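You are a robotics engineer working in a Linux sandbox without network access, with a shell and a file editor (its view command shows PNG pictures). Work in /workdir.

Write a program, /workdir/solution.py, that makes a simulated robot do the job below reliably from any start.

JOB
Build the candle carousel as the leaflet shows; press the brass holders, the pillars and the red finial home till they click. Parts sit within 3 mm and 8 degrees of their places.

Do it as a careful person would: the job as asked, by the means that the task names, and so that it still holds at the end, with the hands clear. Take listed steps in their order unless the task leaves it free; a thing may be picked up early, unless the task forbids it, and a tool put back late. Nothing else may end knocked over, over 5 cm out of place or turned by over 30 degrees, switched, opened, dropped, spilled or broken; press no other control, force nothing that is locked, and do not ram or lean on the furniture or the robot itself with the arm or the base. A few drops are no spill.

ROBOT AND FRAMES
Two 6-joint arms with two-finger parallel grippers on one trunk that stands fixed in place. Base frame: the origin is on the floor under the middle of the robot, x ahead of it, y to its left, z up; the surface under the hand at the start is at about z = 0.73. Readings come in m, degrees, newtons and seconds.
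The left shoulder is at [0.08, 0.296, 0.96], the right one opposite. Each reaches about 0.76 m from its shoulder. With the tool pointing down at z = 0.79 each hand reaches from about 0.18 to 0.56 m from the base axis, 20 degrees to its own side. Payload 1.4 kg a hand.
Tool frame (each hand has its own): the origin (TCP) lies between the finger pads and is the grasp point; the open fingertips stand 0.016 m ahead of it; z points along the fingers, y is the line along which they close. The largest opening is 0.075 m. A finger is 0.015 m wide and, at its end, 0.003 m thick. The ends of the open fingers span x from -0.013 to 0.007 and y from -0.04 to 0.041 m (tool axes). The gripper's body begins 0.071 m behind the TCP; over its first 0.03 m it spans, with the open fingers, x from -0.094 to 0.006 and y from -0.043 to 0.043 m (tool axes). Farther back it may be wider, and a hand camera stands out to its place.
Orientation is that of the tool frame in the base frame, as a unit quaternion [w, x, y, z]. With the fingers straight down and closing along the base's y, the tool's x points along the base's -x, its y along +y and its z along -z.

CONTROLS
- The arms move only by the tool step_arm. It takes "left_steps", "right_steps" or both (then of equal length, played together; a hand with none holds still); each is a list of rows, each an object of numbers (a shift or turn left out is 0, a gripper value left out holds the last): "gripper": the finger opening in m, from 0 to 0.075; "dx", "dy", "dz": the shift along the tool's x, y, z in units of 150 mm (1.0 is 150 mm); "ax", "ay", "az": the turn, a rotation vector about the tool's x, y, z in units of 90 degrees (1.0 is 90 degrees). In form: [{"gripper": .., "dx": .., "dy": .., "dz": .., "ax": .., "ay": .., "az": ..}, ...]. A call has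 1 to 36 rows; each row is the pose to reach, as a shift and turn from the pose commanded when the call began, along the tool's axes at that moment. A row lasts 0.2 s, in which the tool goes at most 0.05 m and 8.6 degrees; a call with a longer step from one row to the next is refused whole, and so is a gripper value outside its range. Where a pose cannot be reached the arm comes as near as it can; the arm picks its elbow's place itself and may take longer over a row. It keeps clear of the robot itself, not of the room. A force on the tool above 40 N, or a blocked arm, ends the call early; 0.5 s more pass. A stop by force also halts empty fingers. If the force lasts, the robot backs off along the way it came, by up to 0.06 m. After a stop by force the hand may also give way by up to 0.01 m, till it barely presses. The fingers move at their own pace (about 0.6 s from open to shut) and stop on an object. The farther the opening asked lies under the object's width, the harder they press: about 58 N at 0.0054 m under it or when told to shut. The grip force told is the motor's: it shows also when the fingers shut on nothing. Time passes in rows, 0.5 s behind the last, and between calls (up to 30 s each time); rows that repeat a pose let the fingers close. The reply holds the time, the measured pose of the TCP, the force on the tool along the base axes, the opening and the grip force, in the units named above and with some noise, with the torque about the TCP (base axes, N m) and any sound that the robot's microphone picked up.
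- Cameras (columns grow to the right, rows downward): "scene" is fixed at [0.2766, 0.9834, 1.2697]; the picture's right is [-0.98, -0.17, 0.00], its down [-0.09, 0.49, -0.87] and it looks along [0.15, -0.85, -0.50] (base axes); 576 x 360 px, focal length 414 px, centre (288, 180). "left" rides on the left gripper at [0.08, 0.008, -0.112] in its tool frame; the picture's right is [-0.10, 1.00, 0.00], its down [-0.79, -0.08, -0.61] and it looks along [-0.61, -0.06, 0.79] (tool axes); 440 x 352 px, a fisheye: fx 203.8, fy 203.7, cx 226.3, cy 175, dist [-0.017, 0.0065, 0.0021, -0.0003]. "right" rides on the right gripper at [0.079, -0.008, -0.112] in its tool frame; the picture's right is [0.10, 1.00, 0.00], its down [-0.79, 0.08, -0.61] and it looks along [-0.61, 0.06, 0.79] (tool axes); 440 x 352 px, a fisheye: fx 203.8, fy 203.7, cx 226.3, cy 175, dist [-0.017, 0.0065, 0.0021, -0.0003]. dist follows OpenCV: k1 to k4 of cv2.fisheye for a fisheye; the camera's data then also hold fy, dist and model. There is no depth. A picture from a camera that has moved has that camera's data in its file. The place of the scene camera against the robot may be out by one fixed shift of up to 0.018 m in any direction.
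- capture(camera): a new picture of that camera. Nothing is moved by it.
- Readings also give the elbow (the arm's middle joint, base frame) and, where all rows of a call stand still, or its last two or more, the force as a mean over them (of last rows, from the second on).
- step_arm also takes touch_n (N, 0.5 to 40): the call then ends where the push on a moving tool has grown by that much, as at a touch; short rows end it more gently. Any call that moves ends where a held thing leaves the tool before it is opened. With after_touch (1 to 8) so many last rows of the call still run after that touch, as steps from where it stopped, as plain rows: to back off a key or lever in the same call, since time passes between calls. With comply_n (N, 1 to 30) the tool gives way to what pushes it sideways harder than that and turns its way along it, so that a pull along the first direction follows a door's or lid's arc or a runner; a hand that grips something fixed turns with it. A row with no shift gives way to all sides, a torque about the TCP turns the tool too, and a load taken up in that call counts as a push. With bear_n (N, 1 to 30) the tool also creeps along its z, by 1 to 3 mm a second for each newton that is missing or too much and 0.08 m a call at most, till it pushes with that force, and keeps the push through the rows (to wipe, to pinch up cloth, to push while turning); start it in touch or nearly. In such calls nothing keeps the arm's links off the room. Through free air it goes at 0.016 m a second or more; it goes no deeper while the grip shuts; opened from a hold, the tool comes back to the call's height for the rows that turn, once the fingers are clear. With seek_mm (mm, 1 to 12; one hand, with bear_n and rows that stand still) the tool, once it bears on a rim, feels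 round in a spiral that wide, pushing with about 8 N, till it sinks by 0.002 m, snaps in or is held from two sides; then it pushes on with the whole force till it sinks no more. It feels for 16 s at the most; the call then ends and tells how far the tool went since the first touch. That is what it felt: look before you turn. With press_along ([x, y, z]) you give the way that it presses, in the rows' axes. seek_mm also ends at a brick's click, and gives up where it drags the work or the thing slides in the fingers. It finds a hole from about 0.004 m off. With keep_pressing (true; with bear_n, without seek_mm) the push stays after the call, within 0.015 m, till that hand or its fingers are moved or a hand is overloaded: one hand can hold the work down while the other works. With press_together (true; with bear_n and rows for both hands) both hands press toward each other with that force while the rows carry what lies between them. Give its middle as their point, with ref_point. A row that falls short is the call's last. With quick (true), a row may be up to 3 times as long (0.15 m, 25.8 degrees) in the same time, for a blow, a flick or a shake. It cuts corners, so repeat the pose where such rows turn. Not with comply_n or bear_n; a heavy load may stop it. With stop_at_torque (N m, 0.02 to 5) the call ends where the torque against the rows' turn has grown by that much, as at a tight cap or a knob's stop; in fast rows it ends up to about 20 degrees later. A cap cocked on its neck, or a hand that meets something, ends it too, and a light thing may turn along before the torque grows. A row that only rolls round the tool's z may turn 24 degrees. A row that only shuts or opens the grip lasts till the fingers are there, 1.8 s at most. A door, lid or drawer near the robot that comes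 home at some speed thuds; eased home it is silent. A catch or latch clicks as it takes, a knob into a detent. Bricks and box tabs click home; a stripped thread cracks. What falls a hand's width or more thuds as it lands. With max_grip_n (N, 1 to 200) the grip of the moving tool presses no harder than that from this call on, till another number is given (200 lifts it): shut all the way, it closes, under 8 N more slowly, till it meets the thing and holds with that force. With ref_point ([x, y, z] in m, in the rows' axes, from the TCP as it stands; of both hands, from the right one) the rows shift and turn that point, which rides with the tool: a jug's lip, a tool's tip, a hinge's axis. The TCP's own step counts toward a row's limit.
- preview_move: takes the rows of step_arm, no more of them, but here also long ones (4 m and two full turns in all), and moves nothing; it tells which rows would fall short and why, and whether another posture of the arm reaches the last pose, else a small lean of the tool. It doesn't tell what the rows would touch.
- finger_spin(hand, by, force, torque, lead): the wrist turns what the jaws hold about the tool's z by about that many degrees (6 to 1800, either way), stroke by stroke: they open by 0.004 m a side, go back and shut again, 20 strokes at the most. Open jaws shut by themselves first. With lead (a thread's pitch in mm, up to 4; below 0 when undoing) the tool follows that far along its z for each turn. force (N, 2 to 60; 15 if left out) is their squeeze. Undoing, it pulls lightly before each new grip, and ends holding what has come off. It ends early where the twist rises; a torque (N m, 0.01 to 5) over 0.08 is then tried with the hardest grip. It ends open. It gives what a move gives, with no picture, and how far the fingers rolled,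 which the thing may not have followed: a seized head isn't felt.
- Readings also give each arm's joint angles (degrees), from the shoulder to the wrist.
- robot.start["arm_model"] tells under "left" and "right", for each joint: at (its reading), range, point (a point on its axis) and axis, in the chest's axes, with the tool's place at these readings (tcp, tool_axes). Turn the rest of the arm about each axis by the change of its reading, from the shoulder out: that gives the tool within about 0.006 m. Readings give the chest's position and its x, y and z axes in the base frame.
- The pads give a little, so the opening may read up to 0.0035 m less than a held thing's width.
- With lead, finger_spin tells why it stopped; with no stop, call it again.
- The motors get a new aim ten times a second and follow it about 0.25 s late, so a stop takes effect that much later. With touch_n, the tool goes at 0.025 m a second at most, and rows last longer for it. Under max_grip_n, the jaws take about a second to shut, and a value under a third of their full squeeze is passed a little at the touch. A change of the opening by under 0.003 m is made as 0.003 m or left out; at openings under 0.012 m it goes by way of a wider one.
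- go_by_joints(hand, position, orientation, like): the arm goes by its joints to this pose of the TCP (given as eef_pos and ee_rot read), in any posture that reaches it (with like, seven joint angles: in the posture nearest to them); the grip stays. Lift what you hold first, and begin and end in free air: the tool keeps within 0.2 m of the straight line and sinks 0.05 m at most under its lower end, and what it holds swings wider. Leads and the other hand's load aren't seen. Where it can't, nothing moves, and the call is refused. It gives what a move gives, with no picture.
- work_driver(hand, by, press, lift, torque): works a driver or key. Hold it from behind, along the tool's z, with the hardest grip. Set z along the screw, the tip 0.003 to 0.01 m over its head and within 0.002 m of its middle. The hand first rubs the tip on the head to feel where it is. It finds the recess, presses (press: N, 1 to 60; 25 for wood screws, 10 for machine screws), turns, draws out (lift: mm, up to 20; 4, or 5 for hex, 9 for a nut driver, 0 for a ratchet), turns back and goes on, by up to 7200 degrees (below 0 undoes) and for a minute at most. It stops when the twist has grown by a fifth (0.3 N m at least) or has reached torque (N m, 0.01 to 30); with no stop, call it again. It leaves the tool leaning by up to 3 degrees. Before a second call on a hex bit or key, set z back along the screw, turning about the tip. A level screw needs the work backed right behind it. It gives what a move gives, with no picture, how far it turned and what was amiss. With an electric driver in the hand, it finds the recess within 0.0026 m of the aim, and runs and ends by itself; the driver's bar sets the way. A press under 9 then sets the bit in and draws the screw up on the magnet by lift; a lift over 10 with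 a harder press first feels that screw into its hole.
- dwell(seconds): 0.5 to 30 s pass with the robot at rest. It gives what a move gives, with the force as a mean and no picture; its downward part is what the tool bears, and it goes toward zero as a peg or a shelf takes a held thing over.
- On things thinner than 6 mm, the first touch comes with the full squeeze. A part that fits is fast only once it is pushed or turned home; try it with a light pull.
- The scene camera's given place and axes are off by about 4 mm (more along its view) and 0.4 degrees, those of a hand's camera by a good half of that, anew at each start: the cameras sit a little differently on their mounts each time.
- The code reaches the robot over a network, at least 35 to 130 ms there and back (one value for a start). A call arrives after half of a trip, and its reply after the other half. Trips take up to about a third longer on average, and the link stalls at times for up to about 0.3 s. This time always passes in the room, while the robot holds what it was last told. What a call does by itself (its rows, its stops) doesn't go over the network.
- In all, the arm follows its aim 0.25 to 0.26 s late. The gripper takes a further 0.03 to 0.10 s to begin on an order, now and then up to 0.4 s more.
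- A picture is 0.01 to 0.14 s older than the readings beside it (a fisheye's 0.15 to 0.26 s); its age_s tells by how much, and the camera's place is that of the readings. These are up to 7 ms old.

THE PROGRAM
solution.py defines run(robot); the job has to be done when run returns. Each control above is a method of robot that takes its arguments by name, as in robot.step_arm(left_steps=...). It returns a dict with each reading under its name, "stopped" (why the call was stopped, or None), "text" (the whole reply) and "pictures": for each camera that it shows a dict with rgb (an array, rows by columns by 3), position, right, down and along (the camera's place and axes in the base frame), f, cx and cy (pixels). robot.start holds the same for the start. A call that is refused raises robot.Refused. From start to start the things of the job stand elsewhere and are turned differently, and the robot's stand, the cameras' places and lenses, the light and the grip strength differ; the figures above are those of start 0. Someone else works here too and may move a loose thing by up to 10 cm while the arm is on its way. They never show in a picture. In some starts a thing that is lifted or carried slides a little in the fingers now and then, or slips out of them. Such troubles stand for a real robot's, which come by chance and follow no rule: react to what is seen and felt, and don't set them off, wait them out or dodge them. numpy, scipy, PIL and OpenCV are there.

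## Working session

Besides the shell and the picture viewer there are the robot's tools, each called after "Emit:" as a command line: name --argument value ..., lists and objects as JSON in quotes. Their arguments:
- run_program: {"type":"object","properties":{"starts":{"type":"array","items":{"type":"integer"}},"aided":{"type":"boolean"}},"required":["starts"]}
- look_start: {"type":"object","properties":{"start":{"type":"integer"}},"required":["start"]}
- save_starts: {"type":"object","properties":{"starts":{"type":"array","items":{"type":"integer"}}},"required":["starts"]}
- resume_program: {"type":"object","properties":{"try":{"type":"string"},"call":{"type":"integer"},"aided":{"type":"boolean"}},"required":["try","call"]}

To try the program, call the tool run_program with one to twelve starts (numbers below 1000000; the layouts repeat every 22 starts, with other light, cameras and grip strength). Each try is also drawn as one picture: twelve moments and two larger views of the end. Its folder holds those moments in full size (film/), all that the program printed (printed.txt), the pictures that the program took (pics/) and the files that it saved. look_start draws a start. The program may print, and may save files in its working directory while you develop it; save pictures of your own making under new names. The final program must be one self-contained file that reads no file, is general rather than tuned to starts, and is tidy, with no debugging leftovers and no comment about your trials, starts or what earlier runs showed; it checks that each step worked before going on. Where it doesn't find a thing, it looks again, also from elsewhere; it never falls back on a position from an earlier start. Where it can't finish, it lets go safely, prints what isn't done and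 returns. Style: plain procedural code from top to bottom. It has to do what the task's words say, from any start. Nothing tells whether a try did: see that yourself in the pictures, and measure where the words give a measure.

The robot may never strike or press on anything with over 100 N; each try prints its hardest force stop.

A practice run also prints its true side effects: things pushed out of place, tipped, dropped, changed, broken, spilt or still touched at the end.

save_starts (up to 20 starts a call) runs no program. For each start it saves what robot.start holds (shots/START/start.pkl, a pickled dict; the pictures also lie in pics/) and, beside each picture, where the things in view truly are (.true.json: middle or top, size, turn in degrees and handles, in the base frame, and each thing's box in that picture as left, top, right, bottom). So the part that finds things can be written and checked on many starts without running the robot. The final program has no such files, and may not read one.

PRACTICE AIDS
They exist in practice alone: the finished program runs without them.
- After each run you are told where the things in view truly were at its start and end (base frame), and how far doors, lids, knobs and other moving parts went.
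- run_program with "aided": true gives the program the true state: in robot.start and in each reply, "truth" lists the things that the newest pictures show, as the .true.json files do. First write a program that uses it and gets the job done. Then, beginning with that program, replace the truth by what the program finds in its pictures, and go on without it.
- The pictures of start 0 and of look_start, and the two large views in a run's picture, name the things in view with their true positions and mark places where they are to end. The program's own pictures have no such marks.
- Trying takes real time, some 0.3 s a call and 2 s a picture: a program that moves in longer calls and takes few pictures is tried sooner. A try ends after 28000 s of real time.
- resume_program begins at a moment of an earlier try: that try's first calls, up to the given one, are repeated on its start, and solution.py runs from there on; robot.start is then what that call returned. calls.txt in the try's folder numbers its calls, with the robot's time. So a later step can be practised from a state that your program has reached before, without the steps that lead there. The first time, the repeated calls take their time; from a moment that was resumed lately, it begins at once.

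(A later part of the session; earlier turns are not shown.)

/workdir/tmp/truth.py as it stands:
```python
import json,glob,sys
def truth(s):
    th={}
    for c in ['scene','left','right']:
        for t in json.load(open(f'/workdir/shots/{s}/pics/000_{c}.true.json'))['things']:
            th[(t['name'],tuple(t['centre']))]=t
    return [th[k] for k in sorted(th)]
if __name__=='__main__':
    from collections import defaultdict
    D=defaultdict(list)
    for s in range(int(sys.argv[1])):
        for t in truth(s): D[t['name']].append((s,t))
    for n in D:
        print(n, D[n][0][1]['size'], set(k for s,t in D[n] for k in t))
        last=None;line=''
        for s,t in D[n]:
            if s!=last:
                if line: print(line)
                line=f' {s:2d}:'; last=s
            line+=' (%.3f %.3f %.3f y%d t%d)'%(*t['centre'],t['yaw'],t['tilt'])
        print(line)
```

```bash
cd /workdir; python3 tmp/truth.py 40 | grep -v -E '^  [0-9]:|^ 1[0-9]:' | grep -v -E '^ (2[6-9]|3[0-9]):' ; python3 -c "
import cv2,numpy as np
ims=[cv2.imread(f'shots/{i}/pics/000_scene.png') for i in range(13,25)]
cv2.imwrite('tmp/b.png',np.vstack([np.hstack(ims[i*3:i*3+3]) for i in range(4)]))
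ims=[cv2.imread(f'shots/{i}/pics/000_{c}.png') for i in range(0,6) for c in ['left','right']]
cv2.imwrite('tmp/c.png',np.vstack([np.hstack(ims[i*4:i*4+4]) for i in range(3)]))
"
```

```text
brass candle holder [0.03, 0.029, 0.029] {'size', 'name', 'yaw', 'centre', 'foot_top_z', 'tilt', 'box'}
 20: (0.339 0.361 0.756 y-70 t0) (0.360 0.199 0.756 y150 t0) (0.449 0.483 0.743 y-20 t42)
 21: (0.368 0.330 0.755 y67 t42) (0.371 0.408 0.755 y-52 t42) (0.421 0.501 0.744 y3 t104)
 22: (0.273 0.510 0.743 y-113 t42) (0.287 0.247 0.756 y-108 t0) (0.291 0.300 0.756 y52 t0)
 23: (0.346 0.265 0.756 y85 t0) (0.404 0.469 0.756 y50 t0) (0.471 0.357 0.756 y57 t0)
 24: (0.308 0.313 0.744 y-142 t105) (0.363 -0.005 0.756 y133 t0) (0.379 0.189 0.756 y78 t0)
 25: (0.392 0.264 0.756 y165 t0) (0.404 0.212 0.756 y123 t0) (0.481 0.549 0.744 y49 t105)
carousel base [0.215, 0.215, 0.03] {'size', 'name', 'yaw', 'centre', 'foot_top_z', 'tilt', 'box'}
 20: (0.525 0.070 0.757 y-90 t0)
 21: (0.475 0.070 0.757 y-90 t0)
 22: (0.475 0.170 0.757 y-90 t0)
 23: (0.525 0.070 0.757 y-90 t0)
 24: (0.525 0.070 0.757 y-90 t0)
 25: (0.575 0.120 0.757 y-90 t0)
fan wheel [0.184, 0.181, 0.031] {'size', 'name', 'yaw', 'centre', 'foot_top_z', 'tilt', 'box'}
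 20: (0.560 0.340 0.757 y-90 t0)
 21: (0.510 0.340 0.757 y-90 t0)
 22: (0.519 0.483 0.757 y85 t0)
 23: (0.598 0.384 0.757 y-90 t0)
 24: (0.565 0.321 0.757 y88 t0)
 25: (0.610 0.390 0.757 y-90 t0)
red crossbar [0.16, 0.024, 0.011] {'size', 'name', 'yaw', 'centre', 'foot_top_z', 'tilt', 'box'}
 20: (0.643 -0.170 0.759 y-90 t0)
 21: (0.593 -0.170 0.759 y-90 t0)
 22: (0.593 -0.070 0.759 y-90 t0)
 23: (0.643 -0.170 0.759 y-90 t0)
 24: (0.643 -0.170 0.759 y-90 t0)
 25: (0.693 -0.120 0.759 y-90 t0)
small candle [0.014, 0.014, 0.065] {'size', 'name', 'yaw', 'centre', 'foot_top_z', 'tilt', 'box'}
 20: (0.380 -0.280 0.774 y-90 t0) (0.380 -0.220 0.774 y-90 t0) (0.380 -0.160 0.774 y-90 t0) (0.380 -0.100 0.774 y-90 t0)
 21: (0.330 -0.280 0.774 y-90 t0) (0.330 -0.220 0.774 y-90 t0) (0.330 -0.160 0.774 y-90 t0) (0.330 -0.100 0.774 y-90 t0)
 22: (0.330 -0.180 0.774 y-90 t0) (0.330 -0.120 0.774 y-90 t0) (0.330 -0.060 0.774 y-90 t0) (0.330 0.000 0.774 y-90 t0)
 23: (0.380 -0.280 0.774 y-90 t0) (0.380 -0.220 0.774 y-90 t0) (0.380 -0.160 0.774 y-90 t0) (0.380 -0.100 0.774 y-90 t0)
 24: (0.380 -0.280 0.774 y-90 t0) (0.380 -0.220 0.774 y-90 t0) (0.380 -0.160 0.774 y-90 t0) (0.380 -0.100 0.774 y-90 t0)
 25: (0.430 -0.230 0.774 y-90 t0) (0.430 -0.170 0.774 y-90 t0) (0.430 -0.110 0.774 y-90 t0) (0.430 -0.050 0.774 y-90 t0)
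turned pillar [0.018, 0.018, 0.14] {'size', 'name', 'yaw', 'centre', 'foot_top_z', 'tilt', 'box'}
 20: (0.550 -0.160 0.815 y-90 t0) (0.550 -0.095 0.815 y-90 t0)
 21: (0.500 -0.160 0.815 y-90 t0) (0.500 -0.095 0.815 y-90 t0)
 22: (0.500 -0.060 0.815 y-90 t0) (0.500 0.005 0.815 y-90 t0)
 23: (0.550 -0.160 0.815 y-90 t0) (0.550 -0.095 0.815 y-90 t0)
 24: (0.550 -0.160 0.815 y-90 t0) (0.550 -0.095 0.815 y-90 t0)
 25: (0.600 -0.110 0.815 y-90 t0) (0.600 -0.045 0.815 y-90 t0)
white turntable [0.096, 0.096, 0.186] {'size', 'name', 'yaw', 'centre', 'foot_top_z', 'tilt', 'box'}
 20: (0.550 -0.260 0.837 y-90 t0)
 21: (0.538 -0.378 0.812 y-75 t42)
 22: (0.518 -0.278 0.812 y79 t42)
 23: (0.576 -0.382 0.812 y-173 t42)
 24: (0.550 -0.260 0.837 y-90 t0)
 25: (0.600 -0.210 0.837 y-90 t0)
wooden fir [0.026, 0.025, 0.06] {'size', 'name', 'yaw', 'centre', 'foot_top_z', 'tilt', 'box'}
 20: (0.325 -0.065 0.760 y0 t0) (0.374 0.080 0.772 y-61 t0) (0.422 -0.068 0.772 y-100 t0)
 21: (0.290 -0.019 0.772 y-18 t0) (0.299 -0.326 0.772 y-161 t0) (0.322 0.033 0.772 y141 t0)
 22: (0.299 -0.228 0.772 y-99 t0) (0.299 0.035 0.772 y-96 t0) (0.454 -0.022 0.772 y-139 t0)
 23: (0.372 -0.339 0.760 y121 t0) (0.377 -0.018 0.772 y5 t0) (0.514 -0.195 0.753 y-76 t101)
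 24: (0.326 -0.193 0.760 y-176 t0) (0.497 -0.117 0.772 y2 t0) (0.500 -0.073 0.772 y-96 t0)
 25: (0.390 -0.114 0.772 y106 t0) (0.428 0.149 0.772 y166 t0) (0.473 -0.043 0.772 y-76 t0)
```

View /workdir/tmp/b.png

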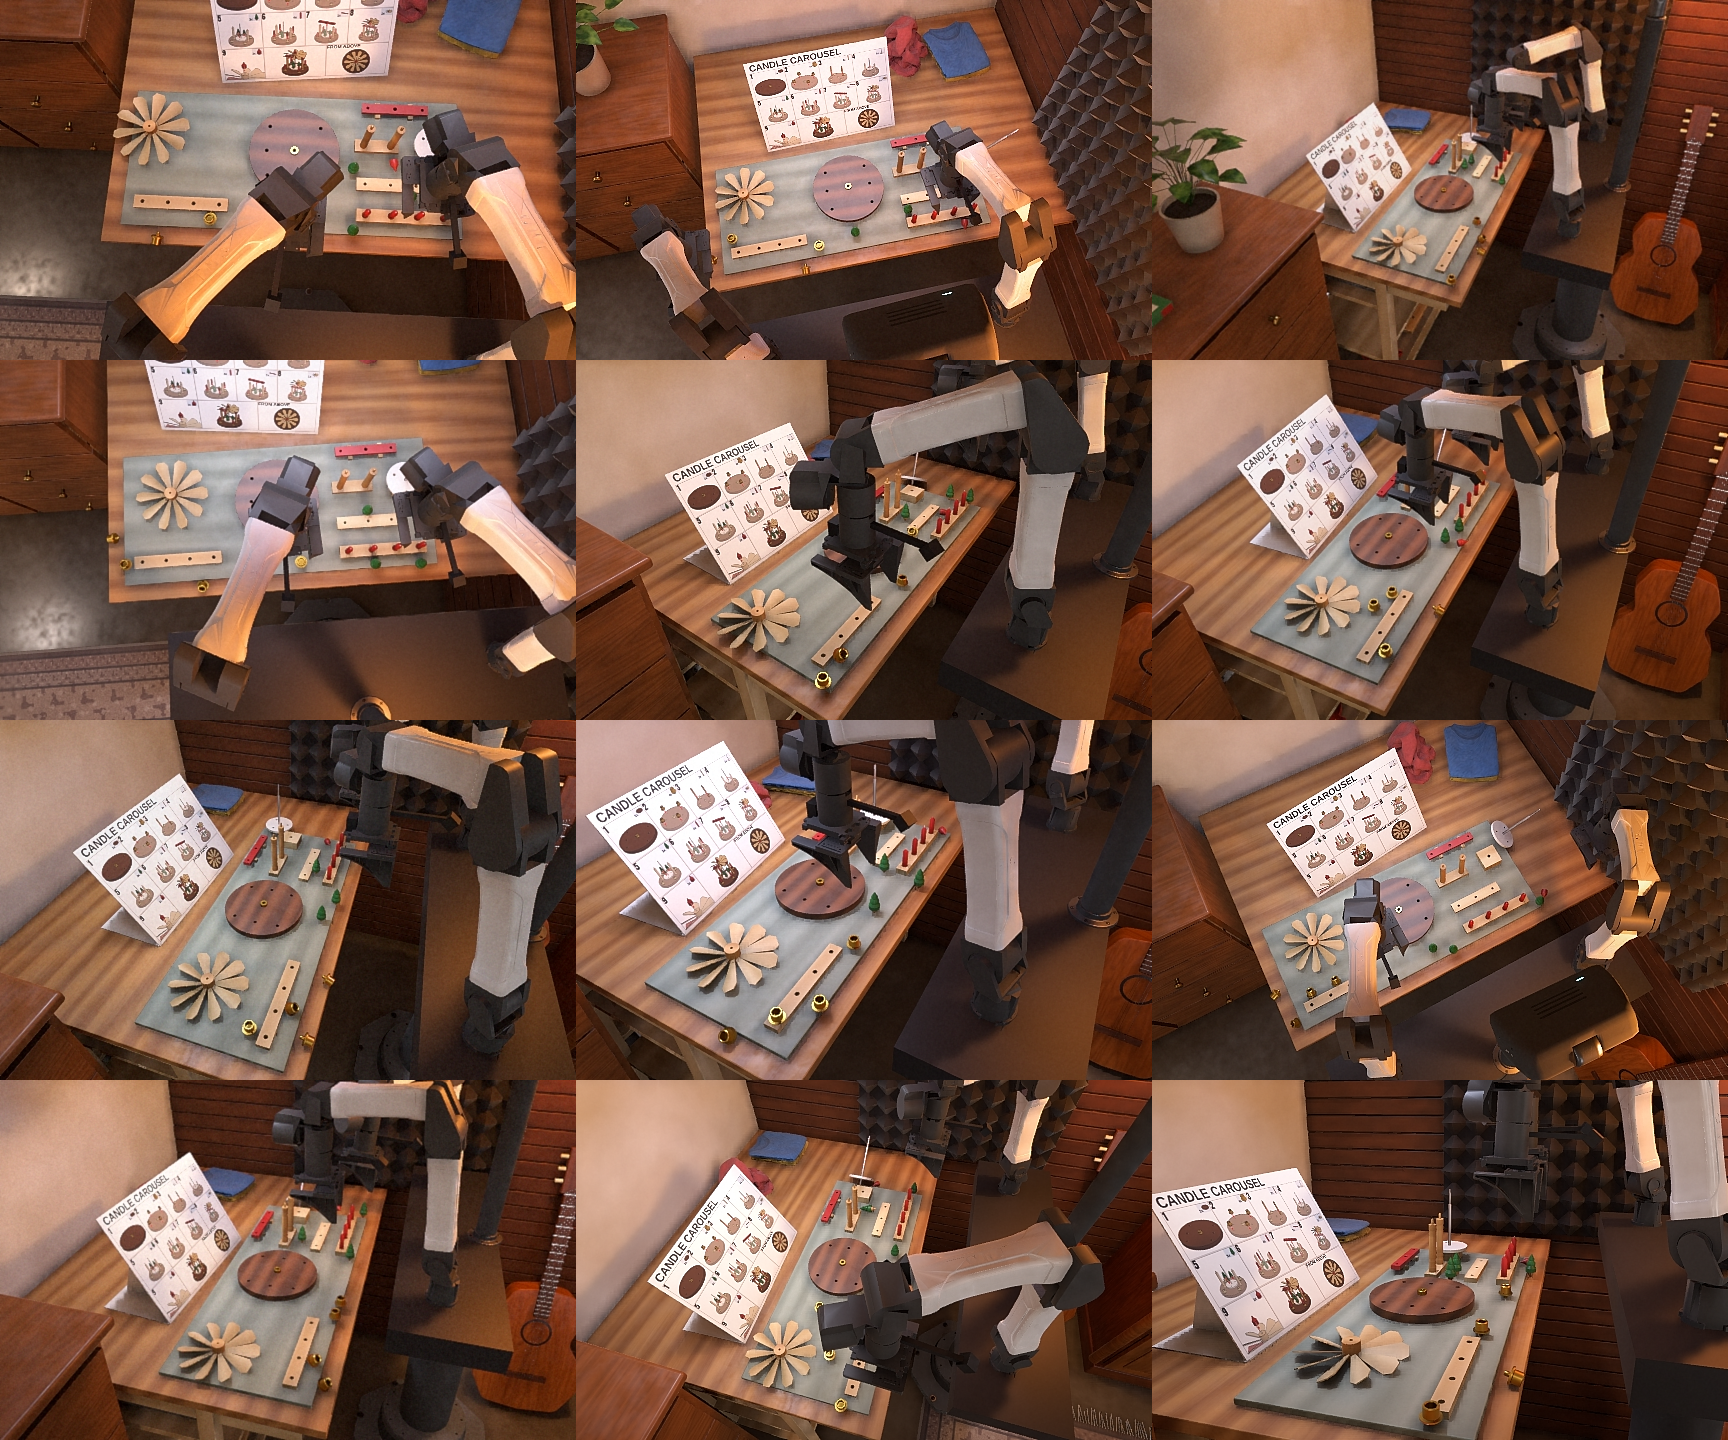

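View /workdir/tmp/c.png

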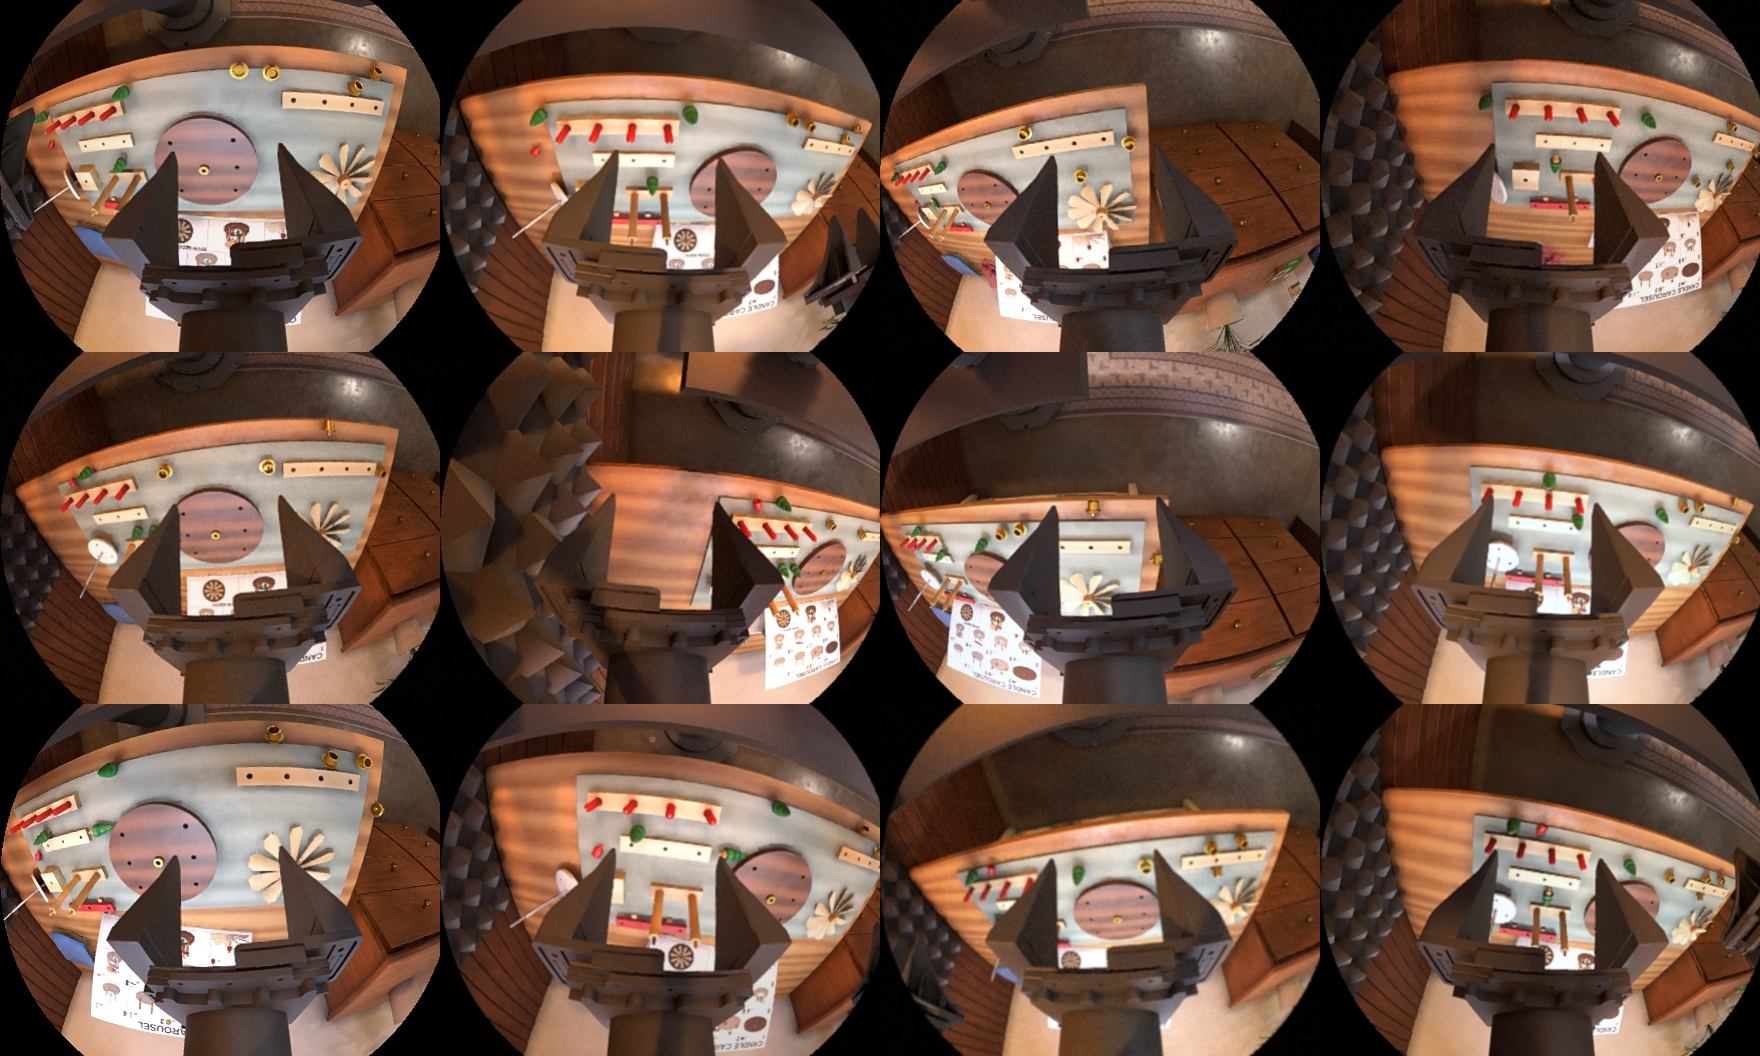

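```bash
cd /workdir; cat > solution.py <<'E'
import numpy as np, os, sys, time, pickle
from scipy.spatial.transform import Rotation as Rot

def quat(R):
    q=Rot.from_matrix(R).as_quat(); return [float(q[3]),float(q[0]),float(q[1]),float(q[2])]
def mat(q): return Rot.from_quat([q[1],q[2],q[3],q[0]]).as_matrix()
DOWN=np.diag([-1.,1,-1])
def ori(yaw=0,pitch=0): return Rot.from_euler('z',yaw,degrees=True).as_matrix()@Rot.from_euler('y',-pitch,degrees=True).as_matrix()@DOWN
def run(robot):
    print(os.getcwd(), sys.version, np.__version__)
    import cv2, scipy; print(cv2.__version__, scipy.__version__)
    print(robot.start.get('truth'))
    def go(h,p,R):
        t=time.time()
        try:
            r=robot.go_by_joints(hand=h,position=[float(x) for x in p],orientation=quat(R))
            print(h,p,r['text'][:900], time.time()-t)
        except robot.Refused as e:
            print('refused',e)
    def cap(h):
        t=time.time()
        r=robot.capture(camera=h); print('cap',time.time()-t,r['text'], list(r.keys()))
    go('right',[0.3,-0.3,1.0],ori(0,0))
    for p,pit in [([0.52,0.17,1.02],70),([0.6,0.25,0.98],80),([0.6,0.1,0.98],80),([0.6,0.25,0.92],80),([0.6,0.1,0.92],80)]:
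        go('left',p,ori(0,pit)); cap('left')
    go('left',[0.48,0.17,0.9],ori(0,0)); cap('left')
    r=robot.step_arm(left_steps=[{'dz':0.1}]); print(r['text'], list(r.keys()), r['pictures'].keys())
    r=robot.preview_move(left_steps=[{'dx':-3}]); print(r['text'], list(r.keys()))
E
```

```text
(no output)
```

Emit:
run_program --starts '[0]' --aided true

```text
start 0: the program ran to its end; ended at 10 s after 15 calls; force stops 0; side effects: none; picture: runs/004_start0/film.png
truly, at the start (base frame, m): carousel base middle [0.475, 0.17, 0.757], turned -90.0 degrees; small candle middle [0.33, 0.0, 0.774], turned -90.0 degrees; small candle middle [0.33, -0.06, 0.774], turned -90.0 degrees; small candle middle [0.33, -0.12, 0.774], turned -90.0 degrees; small candle middle [0.33, -0.18, 0.774], turned -90.0 degrees; white turntable middle [0.518, -0.279, 0.812], turned 79.0 degrees; wooden fir middle [0.299, -0.228, 0.772], turned -99.0 degrees; wooden fir middle [0.299, 0.035, 0.772], turned -96.0 degrees; wooden fir middle [0.454, -0.022, 0.772], turned -139.0 degrees; red crossbar middle [0.593, -0.07, 0.759], turned -90.0 degrees; fan wheel middle [0.519, 0.483, 0.757], turned 85.0 degrees; turned pillar middle [0.5, 0.005, 0.815], turned -90.0 degrees; turned pillar middle [0.5, -0.06, 0.815], turned -90.0 degrees; brass candle holder middle [0.291, 0.3, 0.756], turned 52.0 degrees; brass candle holder middle [0.273, 0.51, 0.743], turned -113.0 degrees; brass candle holder middle [0.287, 0.247, 0.756], turned -108.0 degrees
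truly, at the end (base frame, m): carousel base middle [0.475, 0.17, 0.757], turned -90.0 degrees; small candle middle [0.33, 0.0, 0.774], turned -90.0 degrees; small candle middle [0.33, -0.06, 0.774], turned -90.0 degrees; small candle middle [0.33, -0.12, 0.774], turned -90.0 degrees; small candle middle [0.33, -0.18, 0.774], turned -90.0 degrees; white turntable middle [0.518, -0.279, 0.812], turned 79.0 degrees; wooden fir middle [0.299, -0.228, 0.772], turned -99.0 degrees; wooden fir middle [0.299, 0.035, 0.772], turned -96.0 degrees; wooden fir middle [0.454, -0.022, 0.772], turned -139.0 degrees; red crossbar middle [0.593, -0.07, 0.759], turned -90.0 degrees; fan wheel middle [0.519, 0.483, 0.757], turned 85.0 degrees; turned pillar middle [0.5, 0.005, 0.815], turned -90.0 degrees; turned pillar middle [0.5, -0.06, 0.815], turned -90.0 degrees; brass candle holder middle [0.291, 0.3, 0.756], turned 52.0 degrees; brass candle holder middle [0.273, 0.51, 0.743], turned -113.0 degrees; brass candle holder middle [0.287, 0.247, 0.756], turned -108.0 degrees
0.0968, -0.2999, 1.2229]
chest position: [-0.0002, -0.0, 0.9599]
chest axes: [[1.0, 0.0, 0.0], [0.0, 1.0, 0.0], [0.0, 0.0, 1.0]] 0.599653959274292
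cap 0.47551631927490234 taken ['stopped', 'text', 'taken', 'truth', 'pictures']
left [0.48, 0.17, 0.9] time: 8.7
left_eef_pos: [0.4953, 0.1699, 0.9063]
left_ee_rot: [0.045, 0.013, 0.999, 0.002]
left_wrist_force: [-4.5, 1.7, -1.6]
left_ft_torque: [-0.01, -0.1, -0.01]
left_opening: 0.0749
left_gripper_force: 0.0
left_joint angles: [15.8, 50.9, 0.0, 47.6, 76.6, 91.5, 14.2]
left_elbow: [0.276, 0.2391, 1.1261]
right_eef_pos: [0.3087, -0.2987, 0.9991]
right_ee_rot: [0.009, 0.005, 1.0, 0.002]
right_wrist_force: [3.0, 0.2, 0.5]
right_ft_torque: [0.05, 0.0, -0.01]
right_opening: 0.0749
right_gripper_force: 0.0
right_joint angles: [0.0, 3.6, 0.0, 96.3, 79.0, 89.8, 0.7]
right_elbow: [0.0968, -0.2999, 1.2229]
chest position: [-0.0002, -0.0, 0.9599]
chest axes: [[1.0, 0.0, 0.0], [0.0, 1.0, 0.0], [0.0, 0.0, 1.0]] 0.955470085144043
cap 0.5061049461364746 taken ['stopped', 'text', 'taken', 'truth', 'pictures']
time: 9.5
left_eef_pos: [0.4782, 0.1722, 0.8984]
left_ee_rot: [0.006, 0.01, 1.0, 0.005]
left_wrist_force: [-0.7, 0.0, 0.6]
left_ft_torque: [0.06, 0.03, -0.06]
left_opening: 0.0749
left_gripper_force: 0.0
left_joint angles: [15.8, 51.2, 0.0, 49.5, 78.8, 90.8, 14.7]
left_elbow: [0.2769, 0.2381, 1.126]
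right_eef_pos: [0.3086, -0.2987, 0.999]
right_ee_rot: [0.009, 0.005, 1.0, 0.002]
right_wrist_force: [0.8, 0.5, 0.8]
right_ft_torque: [0.03, -0.01, -0.01]
right_opening: 0.0749
right_gripper_force: 0.0
right_joint angles: [0.0, 3.6, 0.0, 96.4, 79.0, 89.8, 0.7]
right_elbow: [0.0968, -0.2999, 1.2229]
left joints allow a turn about the tool's z of: [140.0, -100.0]
chest position: [-0.0002, -0.0, 0.9599]
chest axes: [[1.0, 0.0, 0.0], [0.0, 1.0, 0.0], [0.0, 0.0, 1.0]] ['stopped', 'text', 'time', 'left_eef_pos', 'left_ee_rot', 'left_wrist_force', 'left_ft_torque', 'left_opening', 'left_gripper_force', 'left_joint angles', 'left_elbow', 'right_eef_pos', 'right_ee_rot', 'right_wrist_force', 'right_ft_torque', 'right_opening', 'right_gripper_force', 'right_joint angles', 'right_elbow', "left joints allow a turn about the tool's z of", 'chest position', 'chest axes', 'truth', 'pictures'] dict_keys([])
left hand would fall short: row 1 (row 1: joint 4 at its end (1 is at the shoulder); short by 0.425 m and 0.0 degrees; no clear posture reaches the last pose from here) ['stopped', 'text', 'left hand would fall short', 'truth', 'pictures']
```

```bash
cd /workdir; ls -R runs/004_start0 | head -60; head -c 5000 runs/004_start0/printed.txt; cat runs/004_start0/calls.txt
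```

```text
runs/004_start0:
calls.txt
film
film.png
pics
printed.txt
solution.py

runs/004_start0/film:
00_0s.png
01_0s.png
02_0s.png
03_6s.png
04_6s.png
05_6s.png
06_6s.png
07_6s.png
08_6s.png
09_10s.png
10_10s.png
11_10s.png

runs/004_start0/pics:
000_left.json
000_left.png
000_right.json
000_right.png
000_scene.json
000_scene.png
003_left.json
003_left.png
005_left.json
005_left.png
007_left.json
007_left.png
010_left.json
010_left.png
012_left.json
012_left.png
014_left.json
014_left.png
/workdir/runs/004_start0 3.13.15 (main, Aug  5 2026, 12:25:43) [GCC 15.3.0] 2.3.5
4.12.0 1.16.1
[{'name': 'carousel base', 'centre': [0.475, 0.17, 0.757], 'size': [0.215, 0.215, 0.03], 'yaw': -90.0, 'tilt': 0, 'foot_top_z': [0.742, 0.772]}, {'name': 'small candle', 'centre': [0.33, 0.0, 0.774], 'size': [0.014, 0.014, 0.065], 'yaw': -90.0, 'tilt': 0, 'foot_top_z': [0.742, 0.807]}, {'name': 'small candle', 'centre': [0.33, -0.06, 0.774], 'size': [0.014, 0.014, 0.065], 'yaw': -90.0, 'tilt': 0, 'foot_top_z': [0.742, 0.807]}, {'name': 'small candle', 'centre': [0.33, -0.12, 0.774], 'size': [0.014, 0.014, 0.065], 'yaw': -90.0, 'tilt': 0, 'foot_top_z': [0.742, 0.807]}, {'name': 'small candle', 'centre': [0.33, -0.18, 0.774], 'size': [0.014, 0.014, 0.065], 'yaw': -90.0, 'tilt': 0, 'foot_top_z': [0.742, 0.807]}, {'name': 'white turntable', 'centre': [0.518, -0.279, 0.812], 'size': [0.096, 0.096, 0.186], 'yaw': 79.0, 'tilt': 42, 'foot_top_z': [0.705, 0.918]}, {'name': 'wooden fir', 'centre': [0.299, -0.228, 0.772], 'size': [0.026, 0.025, 0.06], 'yaw': -99.0, 'tilt': 0, 'foot_top_z': [0.742, 0.801]}, {'name': 'wooden fir', 'centre': [0.299, 0.035, 0.772], 'size': [0.026, 0.025, 0.06], 'yaw': -96.0, 'tilt': 0, 'foot_top_z': [0.742, 0.801]}, {'name': 'wooden fir', 'centre': [0.454, -0.022, 0.772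], 'size': [0.026, 0.025, 0.06], 'yaw': -139.0, 'tilt': 0, 'foot_top_z': [0.742, 0.801]}, {'name': 'red crossbar', 'centre': [0.593, -0.07, 0.759], 'size': [0.16, 0.024, 0.011], 'yaw': -90.0, 'tilt': 0, 'foot_top_z': [0.754, 0.765]}, {'name': 'fan wheel', 'centre': [0.519, 0.483, 0.757], 'size': [0.184, 0.181, 0.031], 'yaw': 85.0, 'tilt': 0, 'foot_top_z': [0.742, 0.773]}, {'name': 'turned pillar', 'centre': [0.5, 0.005, 0.815], 'size': [0.018, 0.018, 0.14], 'yaw': -90.0, 'tilt': 0, 'foot_top_z': [0.745, 0.885]}, {'name': 'turned pillar', 'centre': [0.5, -0.06, 0.815], 'size': [0.018, 0.018, 0.14], 'yaw': -90.0, 'tilt': 0, 'foot_top_z': [0.745, 0.885]}, {'name': 'brass candle holder', 'centre': [0.291, 0.3, 0.756], 'size': [0.03, 0.029, 0.029], 'yaw': 52.0, 'tilt': 0, 'foot_top_z': [0.742, 0.771]}, {'name': 'brass candle holder', 'centre': [0.273, 0.51, 0.743], 'size': [0.03, 0.029, 0.029], 'yaw': -113.0, 'tilt': 42, 'foot_top_z': [0.719, 0.766]}, {'name': 'brass candle holder', 'centre': [0.287, 0.247, 0.756], 'size': [0.03, 0.029, 0.029], 'yaw': -108.0, 'tilt': 0, 'foot_top_z': [0.742, 0.771]}]
right [0.3, -0.3, 1.0] time: 1.4
left_eef_pos: [0.319, 0.2358, 0.9851]
left_ee_rot: [0.008, 0.005, 1.0, -0.006]
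left_wrist_force: [0.5, 0.4, -0.5]
left_ft_torque: [-0.01, 0.0, 0.01]
left_opening: 0.0749
left_gripper_force: 0.1
left_joint angles: [11.8, 7.3, 0.0, 95.6, 76.2, 89.5, 11.3]
left_elbow: [0.1121, 0.289, 1.222]
right_eef_pos: [0.3102, -0.2962, 0.9999]
right_ee_rot: [0.011, 0.024, 1.0, 0.002]
right_wrist_force: [1.7, -0.4, 1.0]
right_ft_torque: [0.03, -0.06, -0.03]
right_opening: 0.0749
right_gripper_force: 0.0
right_joint angles: [0.2, 3.7, 0.0, 96.1, 78.9, 89.8, 2.9]
right_elbow: [0.0968, -0.2999, 1.2229]
chest position: [-0.0002, -0.0, 0.9599]
chest axes: [[1.0, -0.0001, 0.0], [0.0001, 1.0, 0.0], [0.0, 0.0, 1.0]] 0.7849667072296143
left [0.52, 0.17, 1.02] time: 2.7
left_eef_pos: [0.5159, 0.1688, 1.0005]
left_ee_rot: [0.537, 0.007, 0.844, -0.002]
left_wrist_force: [2.0, -0.9, 0.7]
left_ft_torque: [-0.03, 0.07, -0.03]
left_opening: 0.0749
left_gripper_force: 0.1
left_joint angles: [21.8, 5.0, 0.0, 117.0, -5.3, 109.1, 9.1]
left_elbow: [0.1, 0.2838, 1.223]
right_eef_pos: [0.3092, -0.2987, 0.9994]
right_ee_rot: [0.01, 0.006, 1.0, 0.003]
right_wrist_force: [2.9, 1.1, 0.9]
right_ft_torque: [0.03, -0.07, -0.05]
right_opening: 0.0749
right_gripper_force: 0.1
right_joint angles: [0.0, 3.7, 0.0, 96.2, 79.0, 89.8, 0.7]
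right_elbow: [0.0968, -0.2999, 1.2229]
chest position: [-0.0002, -0.0, 0.9599]
chest axes: [[1.0, 0.0, 0.0], [0.0, 1.0, 0.0], [0.0, 0.0, 1.0]] 0.7729041576385498
cap 0.5680344104766846 taken ['stopped', 'text', 'taken', 'truth', 'pictures']
left [0.6, 0.25, 0.98] time: 3.7
left_eef_pos: [0.5935, 0.2591, 0.9687]
left_ee_rot: [0.616, -0.022, 0.788, 0.013]
left_wrist_force: [0.3, 0.3, 1.4]
left_ft_torque: [-0.01, 0.06, 0.02]
left_opening: 0.0749
left_gripper_force: 0.0
left_joint angles: [7.1, 18.7, 0.0, 118.8, -33.4, 99.7, 2.8]
left_elbow: [0.1639, 0.287, 1.21]
right_eef_pos: [0.3091, -0.2987, 0.9994]
right_ee_rot: [0.01, 0.006, 1.0, 0.003]
right_wrist_force: [2.0, 0.2, 0.7]
right_ft_torque: [0.0, -0.03, -0.02]
right_opening: 0.0749
right_gripper_force: 0.1
right_joint angles: [0.0, 3.7, 0.0, 96.2, 79.0, 89.8, 0.7]
right_elbow: [0.0968, -0.2999, 1.2229]
chest position: [-0.0002, 0.0001, 0.9599]
chest axes: [[1.0, 0.0, 0.0], [0.0, 1.0, -0.0001], [0.0, 0.0001, 1.0]] 0.5736911296844482
cap 0.47387075424194336 taken ['stopped', 'text', 'taken', 'truth', 'pictures']
left [0.6, 0.1, 0.98] time: 4.8
left_eef_pos: [0.5941, 0.0849, 0.9928]
left_ee_rot: [0.654, 0.023, 0.756, -0.026]
left_wrist_force: [-3.5, 0.4, -0.4]
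left_ft_torque: [01 1.4 s go_by_joints
2 2.7 s go_by_joints
3 2.7 s capture
4 3.7 s go_by_joints
5 3.8 s capture
6 4.8 s go_by_joints
7 4.9 s capture
8 5.9 s go_by_joints
9 6.0 s capture
10 7.0 s go_by_joints
11 7.1 s capture
12 8.7 s go_by_joints
13 8.7 s capture
14 9.5 s step_arm
15 9.6 s preview_move
```

```bash
cd /workdir; cat > tmp/mont.py <<'E'
import sys,cv2,numpy as np
# usage: mont.py out scale cols [r] files...
out,sc,cols=sys.argv[1],float(sys.argv[2]),int(sys.argv[3]); fs=sys.argv[4:]
rot=False
if fs[0]=='r': rot=True; fs=fs[1:]
crop=None
if ',' in fs[0]: crop=[int(x) for x in fs[0].split(',')]; fs=fs[1:]
ims=[]
for f in fs:
    im=cv2.imread(f)
    if crop: im=im[crop[1]:crop[3],crop[0]:crop[2]]
    if rot: im=im[::-1,::-1]
    im=cv2.resize(im,None,fx=sc,fy=sc,interpolation=cv2.INTER_CUBIC if sc>=1 else cv2.INTER_AREA)
    cv2.putText(im,f.split('/')[-1][:-4],(3,12),0,0.45,(0,255,255),1)
    ims.append(im)
H=max(i.shape[0] for i in ims);W=max(i.shape[1] for i in ims)
rows=(len(ims)+cols-1)//cols
M=np.zeros((rows*H,cols*W,3),np.uint8)
for k,i in enumerate(ims): M[k//cols*H:k//cols*H+i.shape[0],k%cols*W:k%cols*W+i.shape[1]]=i
cv2.imwrite(out,M)
E
python3 tmp/mont.py tmp/a.png 1.5 3 r runs/004_start0/pics/0{03,05,07,10,12,14}_left.png
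```

```text
(no output)
```

View /workdir/tmp/a.png

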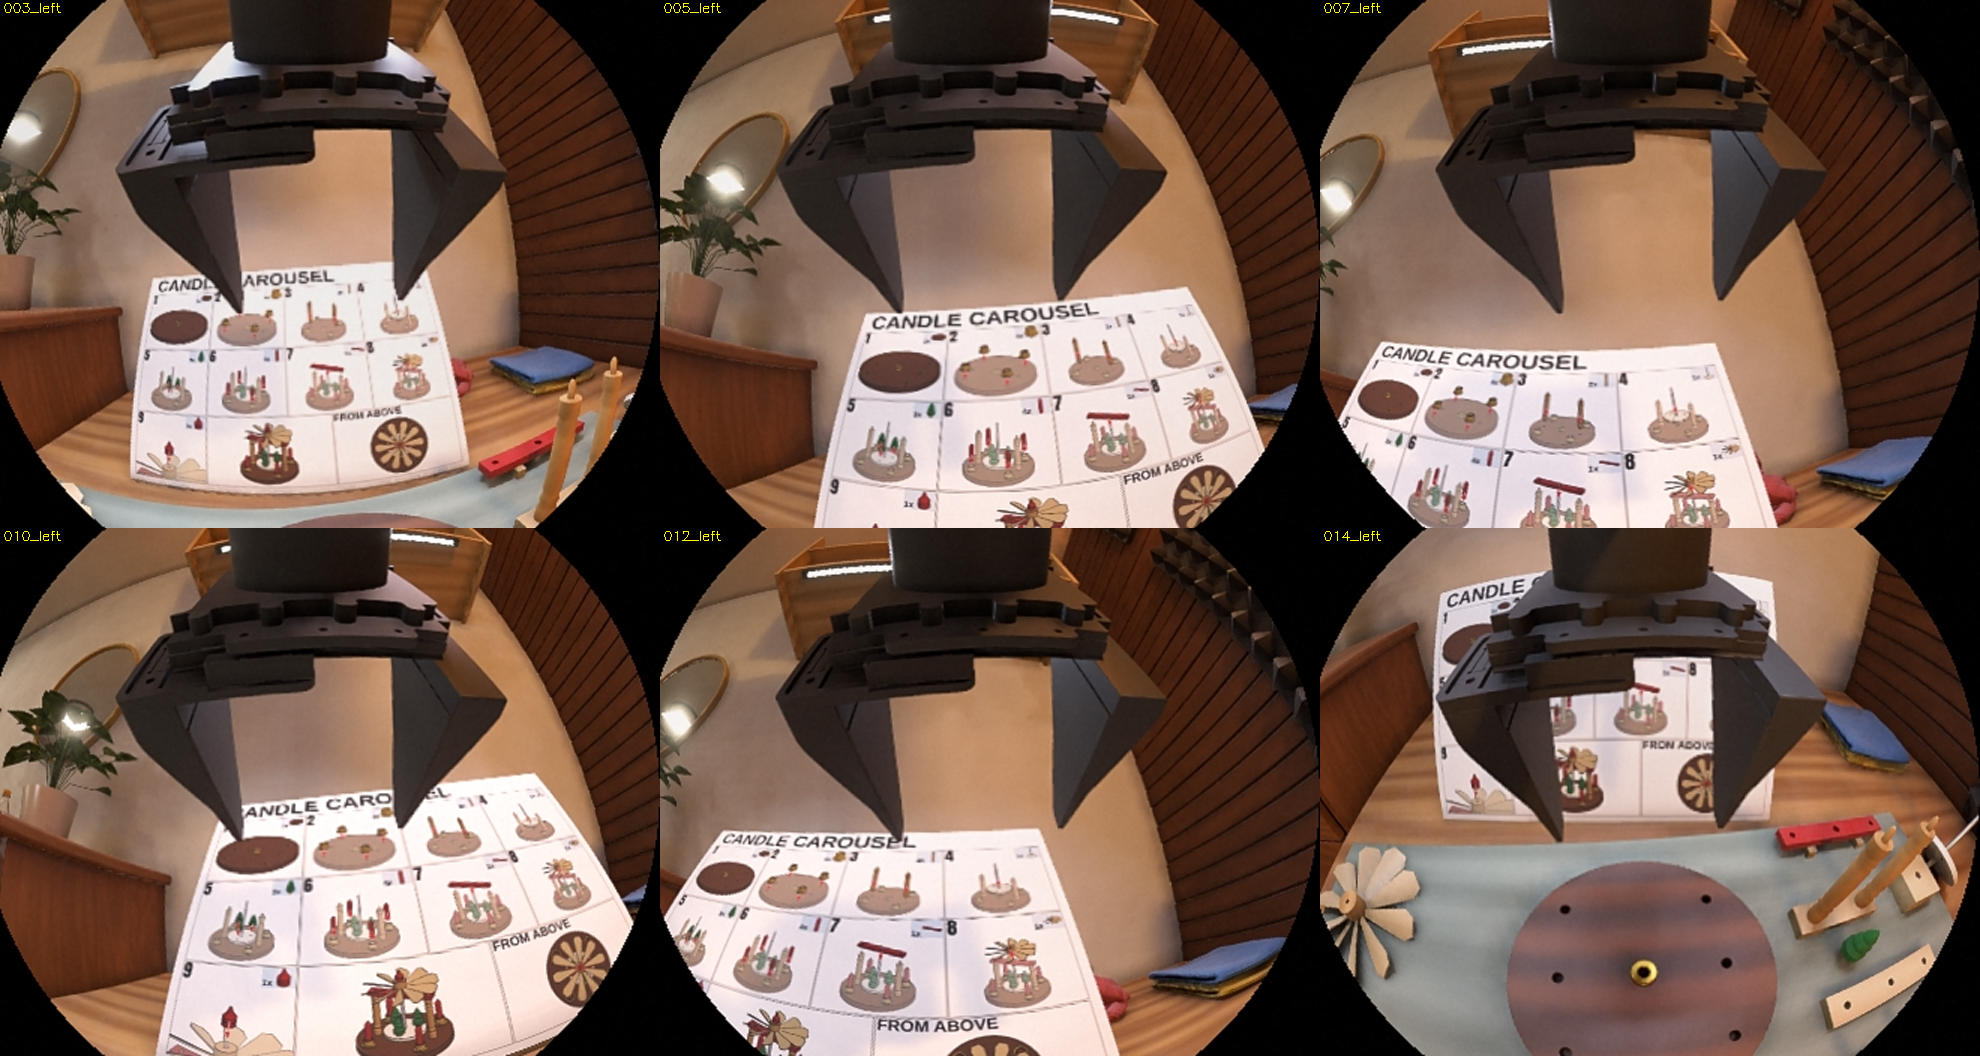

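```bash
cd /workdir; cat > tmp/kin0.py <<'E'
import pickle,numpy as np
from scipy.spatial.transform import Rotation as Rot
np.set_printoptions(precision=4,suppress=True,linewidth=150)
# bring each start's arm model to zero joint angles
for s in [0,1,2,3]:
    d=pickle.load(open(f'shots/{s}/start.pkl','rb'))
    for h in ['left','right']:
        m=d['arm_model'][h]
        P=np.array(m['point']);A=np.array(m['axis']);at=np.array(m['at']);T=np.array(m['tcp']);X=np.array(m['tool_axes']).T
        for j in [6,5,4,3,1,0]:
            R=Rot.from_rotvec(-A[j]/np.linalg.norm(A[j])*np.radians(at[j]-(90 if j==5 else 0))).as_matrix()
            for k in range(j+1,7): P[k]=R@(P[k]-P[j])+P[j];A[k]=R@A[k]
            T=R@(T-P[j])+P[j];X=R@X
        if s<1: print(h,P,A,T,X,sep='\n')
        else: print(s,h,T,P[4],d['chest position'],m['range']==pickle.load(open(f'shots/0/start.pkl','rb'))['arm_model'][h]['range'])
        p=d['pictures'][h]; q=d[h+'_ee_rot']; R=Rot.from_quat([*q[1:],q[0]]).as_matrix()
        print('  cam',R.T@(p['position']-np.array(d[h+'_eef_pos'])),R.T@p['right'],R.T@p['along'],p['f'],p['fy'],p['cx'],p['cy'],p['dist'])
E
python3 tmp/kin0.py
```

```text
left
[[ 0.06    0.3    -0.0409]
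 [ 0.08    0.3     0.    ]
 [ 0.08    0.3     0.    ]
 [ 0.08    0.3     0.264 ]
 [ 0.02    0.3     0.509 ]
 [-0.0195  0.3     0.583 ]
 [ 0.0199  0.3     0.6184]]
[[ 0.      0.     -1.    ]
 [-0.0001  1.      0.    ]
 [ 0.      0.      0.    ]
 [-0.0001  1.      0.    ]
 [-0.0001  1.      0.    ]
 [-1.     -0.0001  0.    ]
 [ 0.     -0.0001 -1.    ]]
[0.0639 0.3001 0.7493]
[[ 1.     -0.0002 -0.    ]
 [ 0.0001  1.      0.0001]
 [ 0.     -0.0001  1.    ]]
  cam [ 0.0796  0.0085 -0.1119] [-0.0975  0.9953  0.0003] [-0.6094 -0.0598  0.7907] 203.8 203.7 226.3 175.0 [-0.017   0.0065  0.0021 -0.0003]
right
[[ 0.06   -0.3    -0.0409]
 [ 0.0799 -0.3     0.    ]
 [ 0.0799 -0.3     0.    ]
 [ 0.08   -0.2999  0.264 ]
 [ 0.02   -0.3     0.509 ]
 [-0.0195 -0.3     0.5829]
 [ 0.02   -0.2999  0.6182]]
[[ 0.      0.      1.    ]
 [ 0.0001  1.      0.    ]
 [ 0.      0.      0.    ]
 [ 0.0001  1.      0.    ]
 [ 0.0001  1.     -0.    ]
 [ 1.     -0.0001  0.0001]
 [-0.0001 -0.0001  1.    ]]
[ 0.064  -0.2999  0.7492]
[[ 1.      0.0001 -0.0001]
 [-0.0001  1.     -0.0001]
 [ 0.0001  0.0001  1.    ]]
  cam [ 0.0799 -0.0081 -0.1121] [0.0972 0.9952 0.0004] [-0.6083  0.0591  0.7915] 203.8 203.7 226.3 175.0 [-0.017   0.0065  0.0021 -0.0003]
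1 left [0.064  0.3    0.7493] [0.02  0.3   0.509] [-0.0001, -0.0002, 0.9599] True
  cam [ 0.0799  0.0074 -0.112 ] [-0.0989  0.9951 -0.0001] [-0.6096 -0.0604  0.7904] 203.8 203.7 226.3 175.0 [-0.017   0.0065  0.0021 -0.0003]
1 right [ 0.064  -0.3     0.7493] [ 0.02  -0.3    0.509] [-0.0001, -0.0002, 0.9599] True
  cam [ 0.0788 -0.0078 -0.1123] [0.0961 0.9954 0.0018] [-0.6108  0.0576  0.7897] 203.8 203.7 226.3 175.0 [-0.017   0.0065  0.0021 -0.0003]
2 left [0.0641 0.3    0.7493] [0.0201 0.2999 0.509 ] [0.0, -0.0001, 0.9598] True
  cam [ 0.079   0.0087 -0.1121] [-0.0972  0.9953  0.0004] [-0.6076 -0.0596  0.7921] 203.8 203.7 226.3 175.0 [-0.017   0.0065  0.0021 -0.0003]
2 right [ 0.0641 -0.3     0.7493] [ 0.02  -0.3    0.509] [0.0, -0.0001, 0.9598] True
  cam [ 0.08   -0.0079 -0.1122] [ 0.0968  0.9953 -0.0013] [-0.6082  0.0602  0.7915] 203.8 203.7 226.3 175.0 [-0.017   0.0065  0.0021 -0.0003]
3 left [0.0639 0.3    0.7494] [0.0199 0.3    0.509 ] [0.0001, 0.0, 0.96] True
  cam [ 0.0797  0.0083 -0.1121] [-0.1012  0.9949 -0.0015] [-0.61   -0.0608  0.7902] 203.8 203.7 226.3 175.0 [-0.017   0.0065  0.0021 -0.0003]
3 right [ 0.0641 -0.2999  0.7492] [ 0.02  -0.3    0.509] [0.0001, 0.0, 0.96] True
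  cam [ 0.0797 -0.0082 -0.112 ] [0.0951 0.9955 0.0006] [-0.6105  0.0579  0.7899] 203.8 203.7 226.3 175.0 [-0.017   0.0065  0.0021 -0.0003]
```

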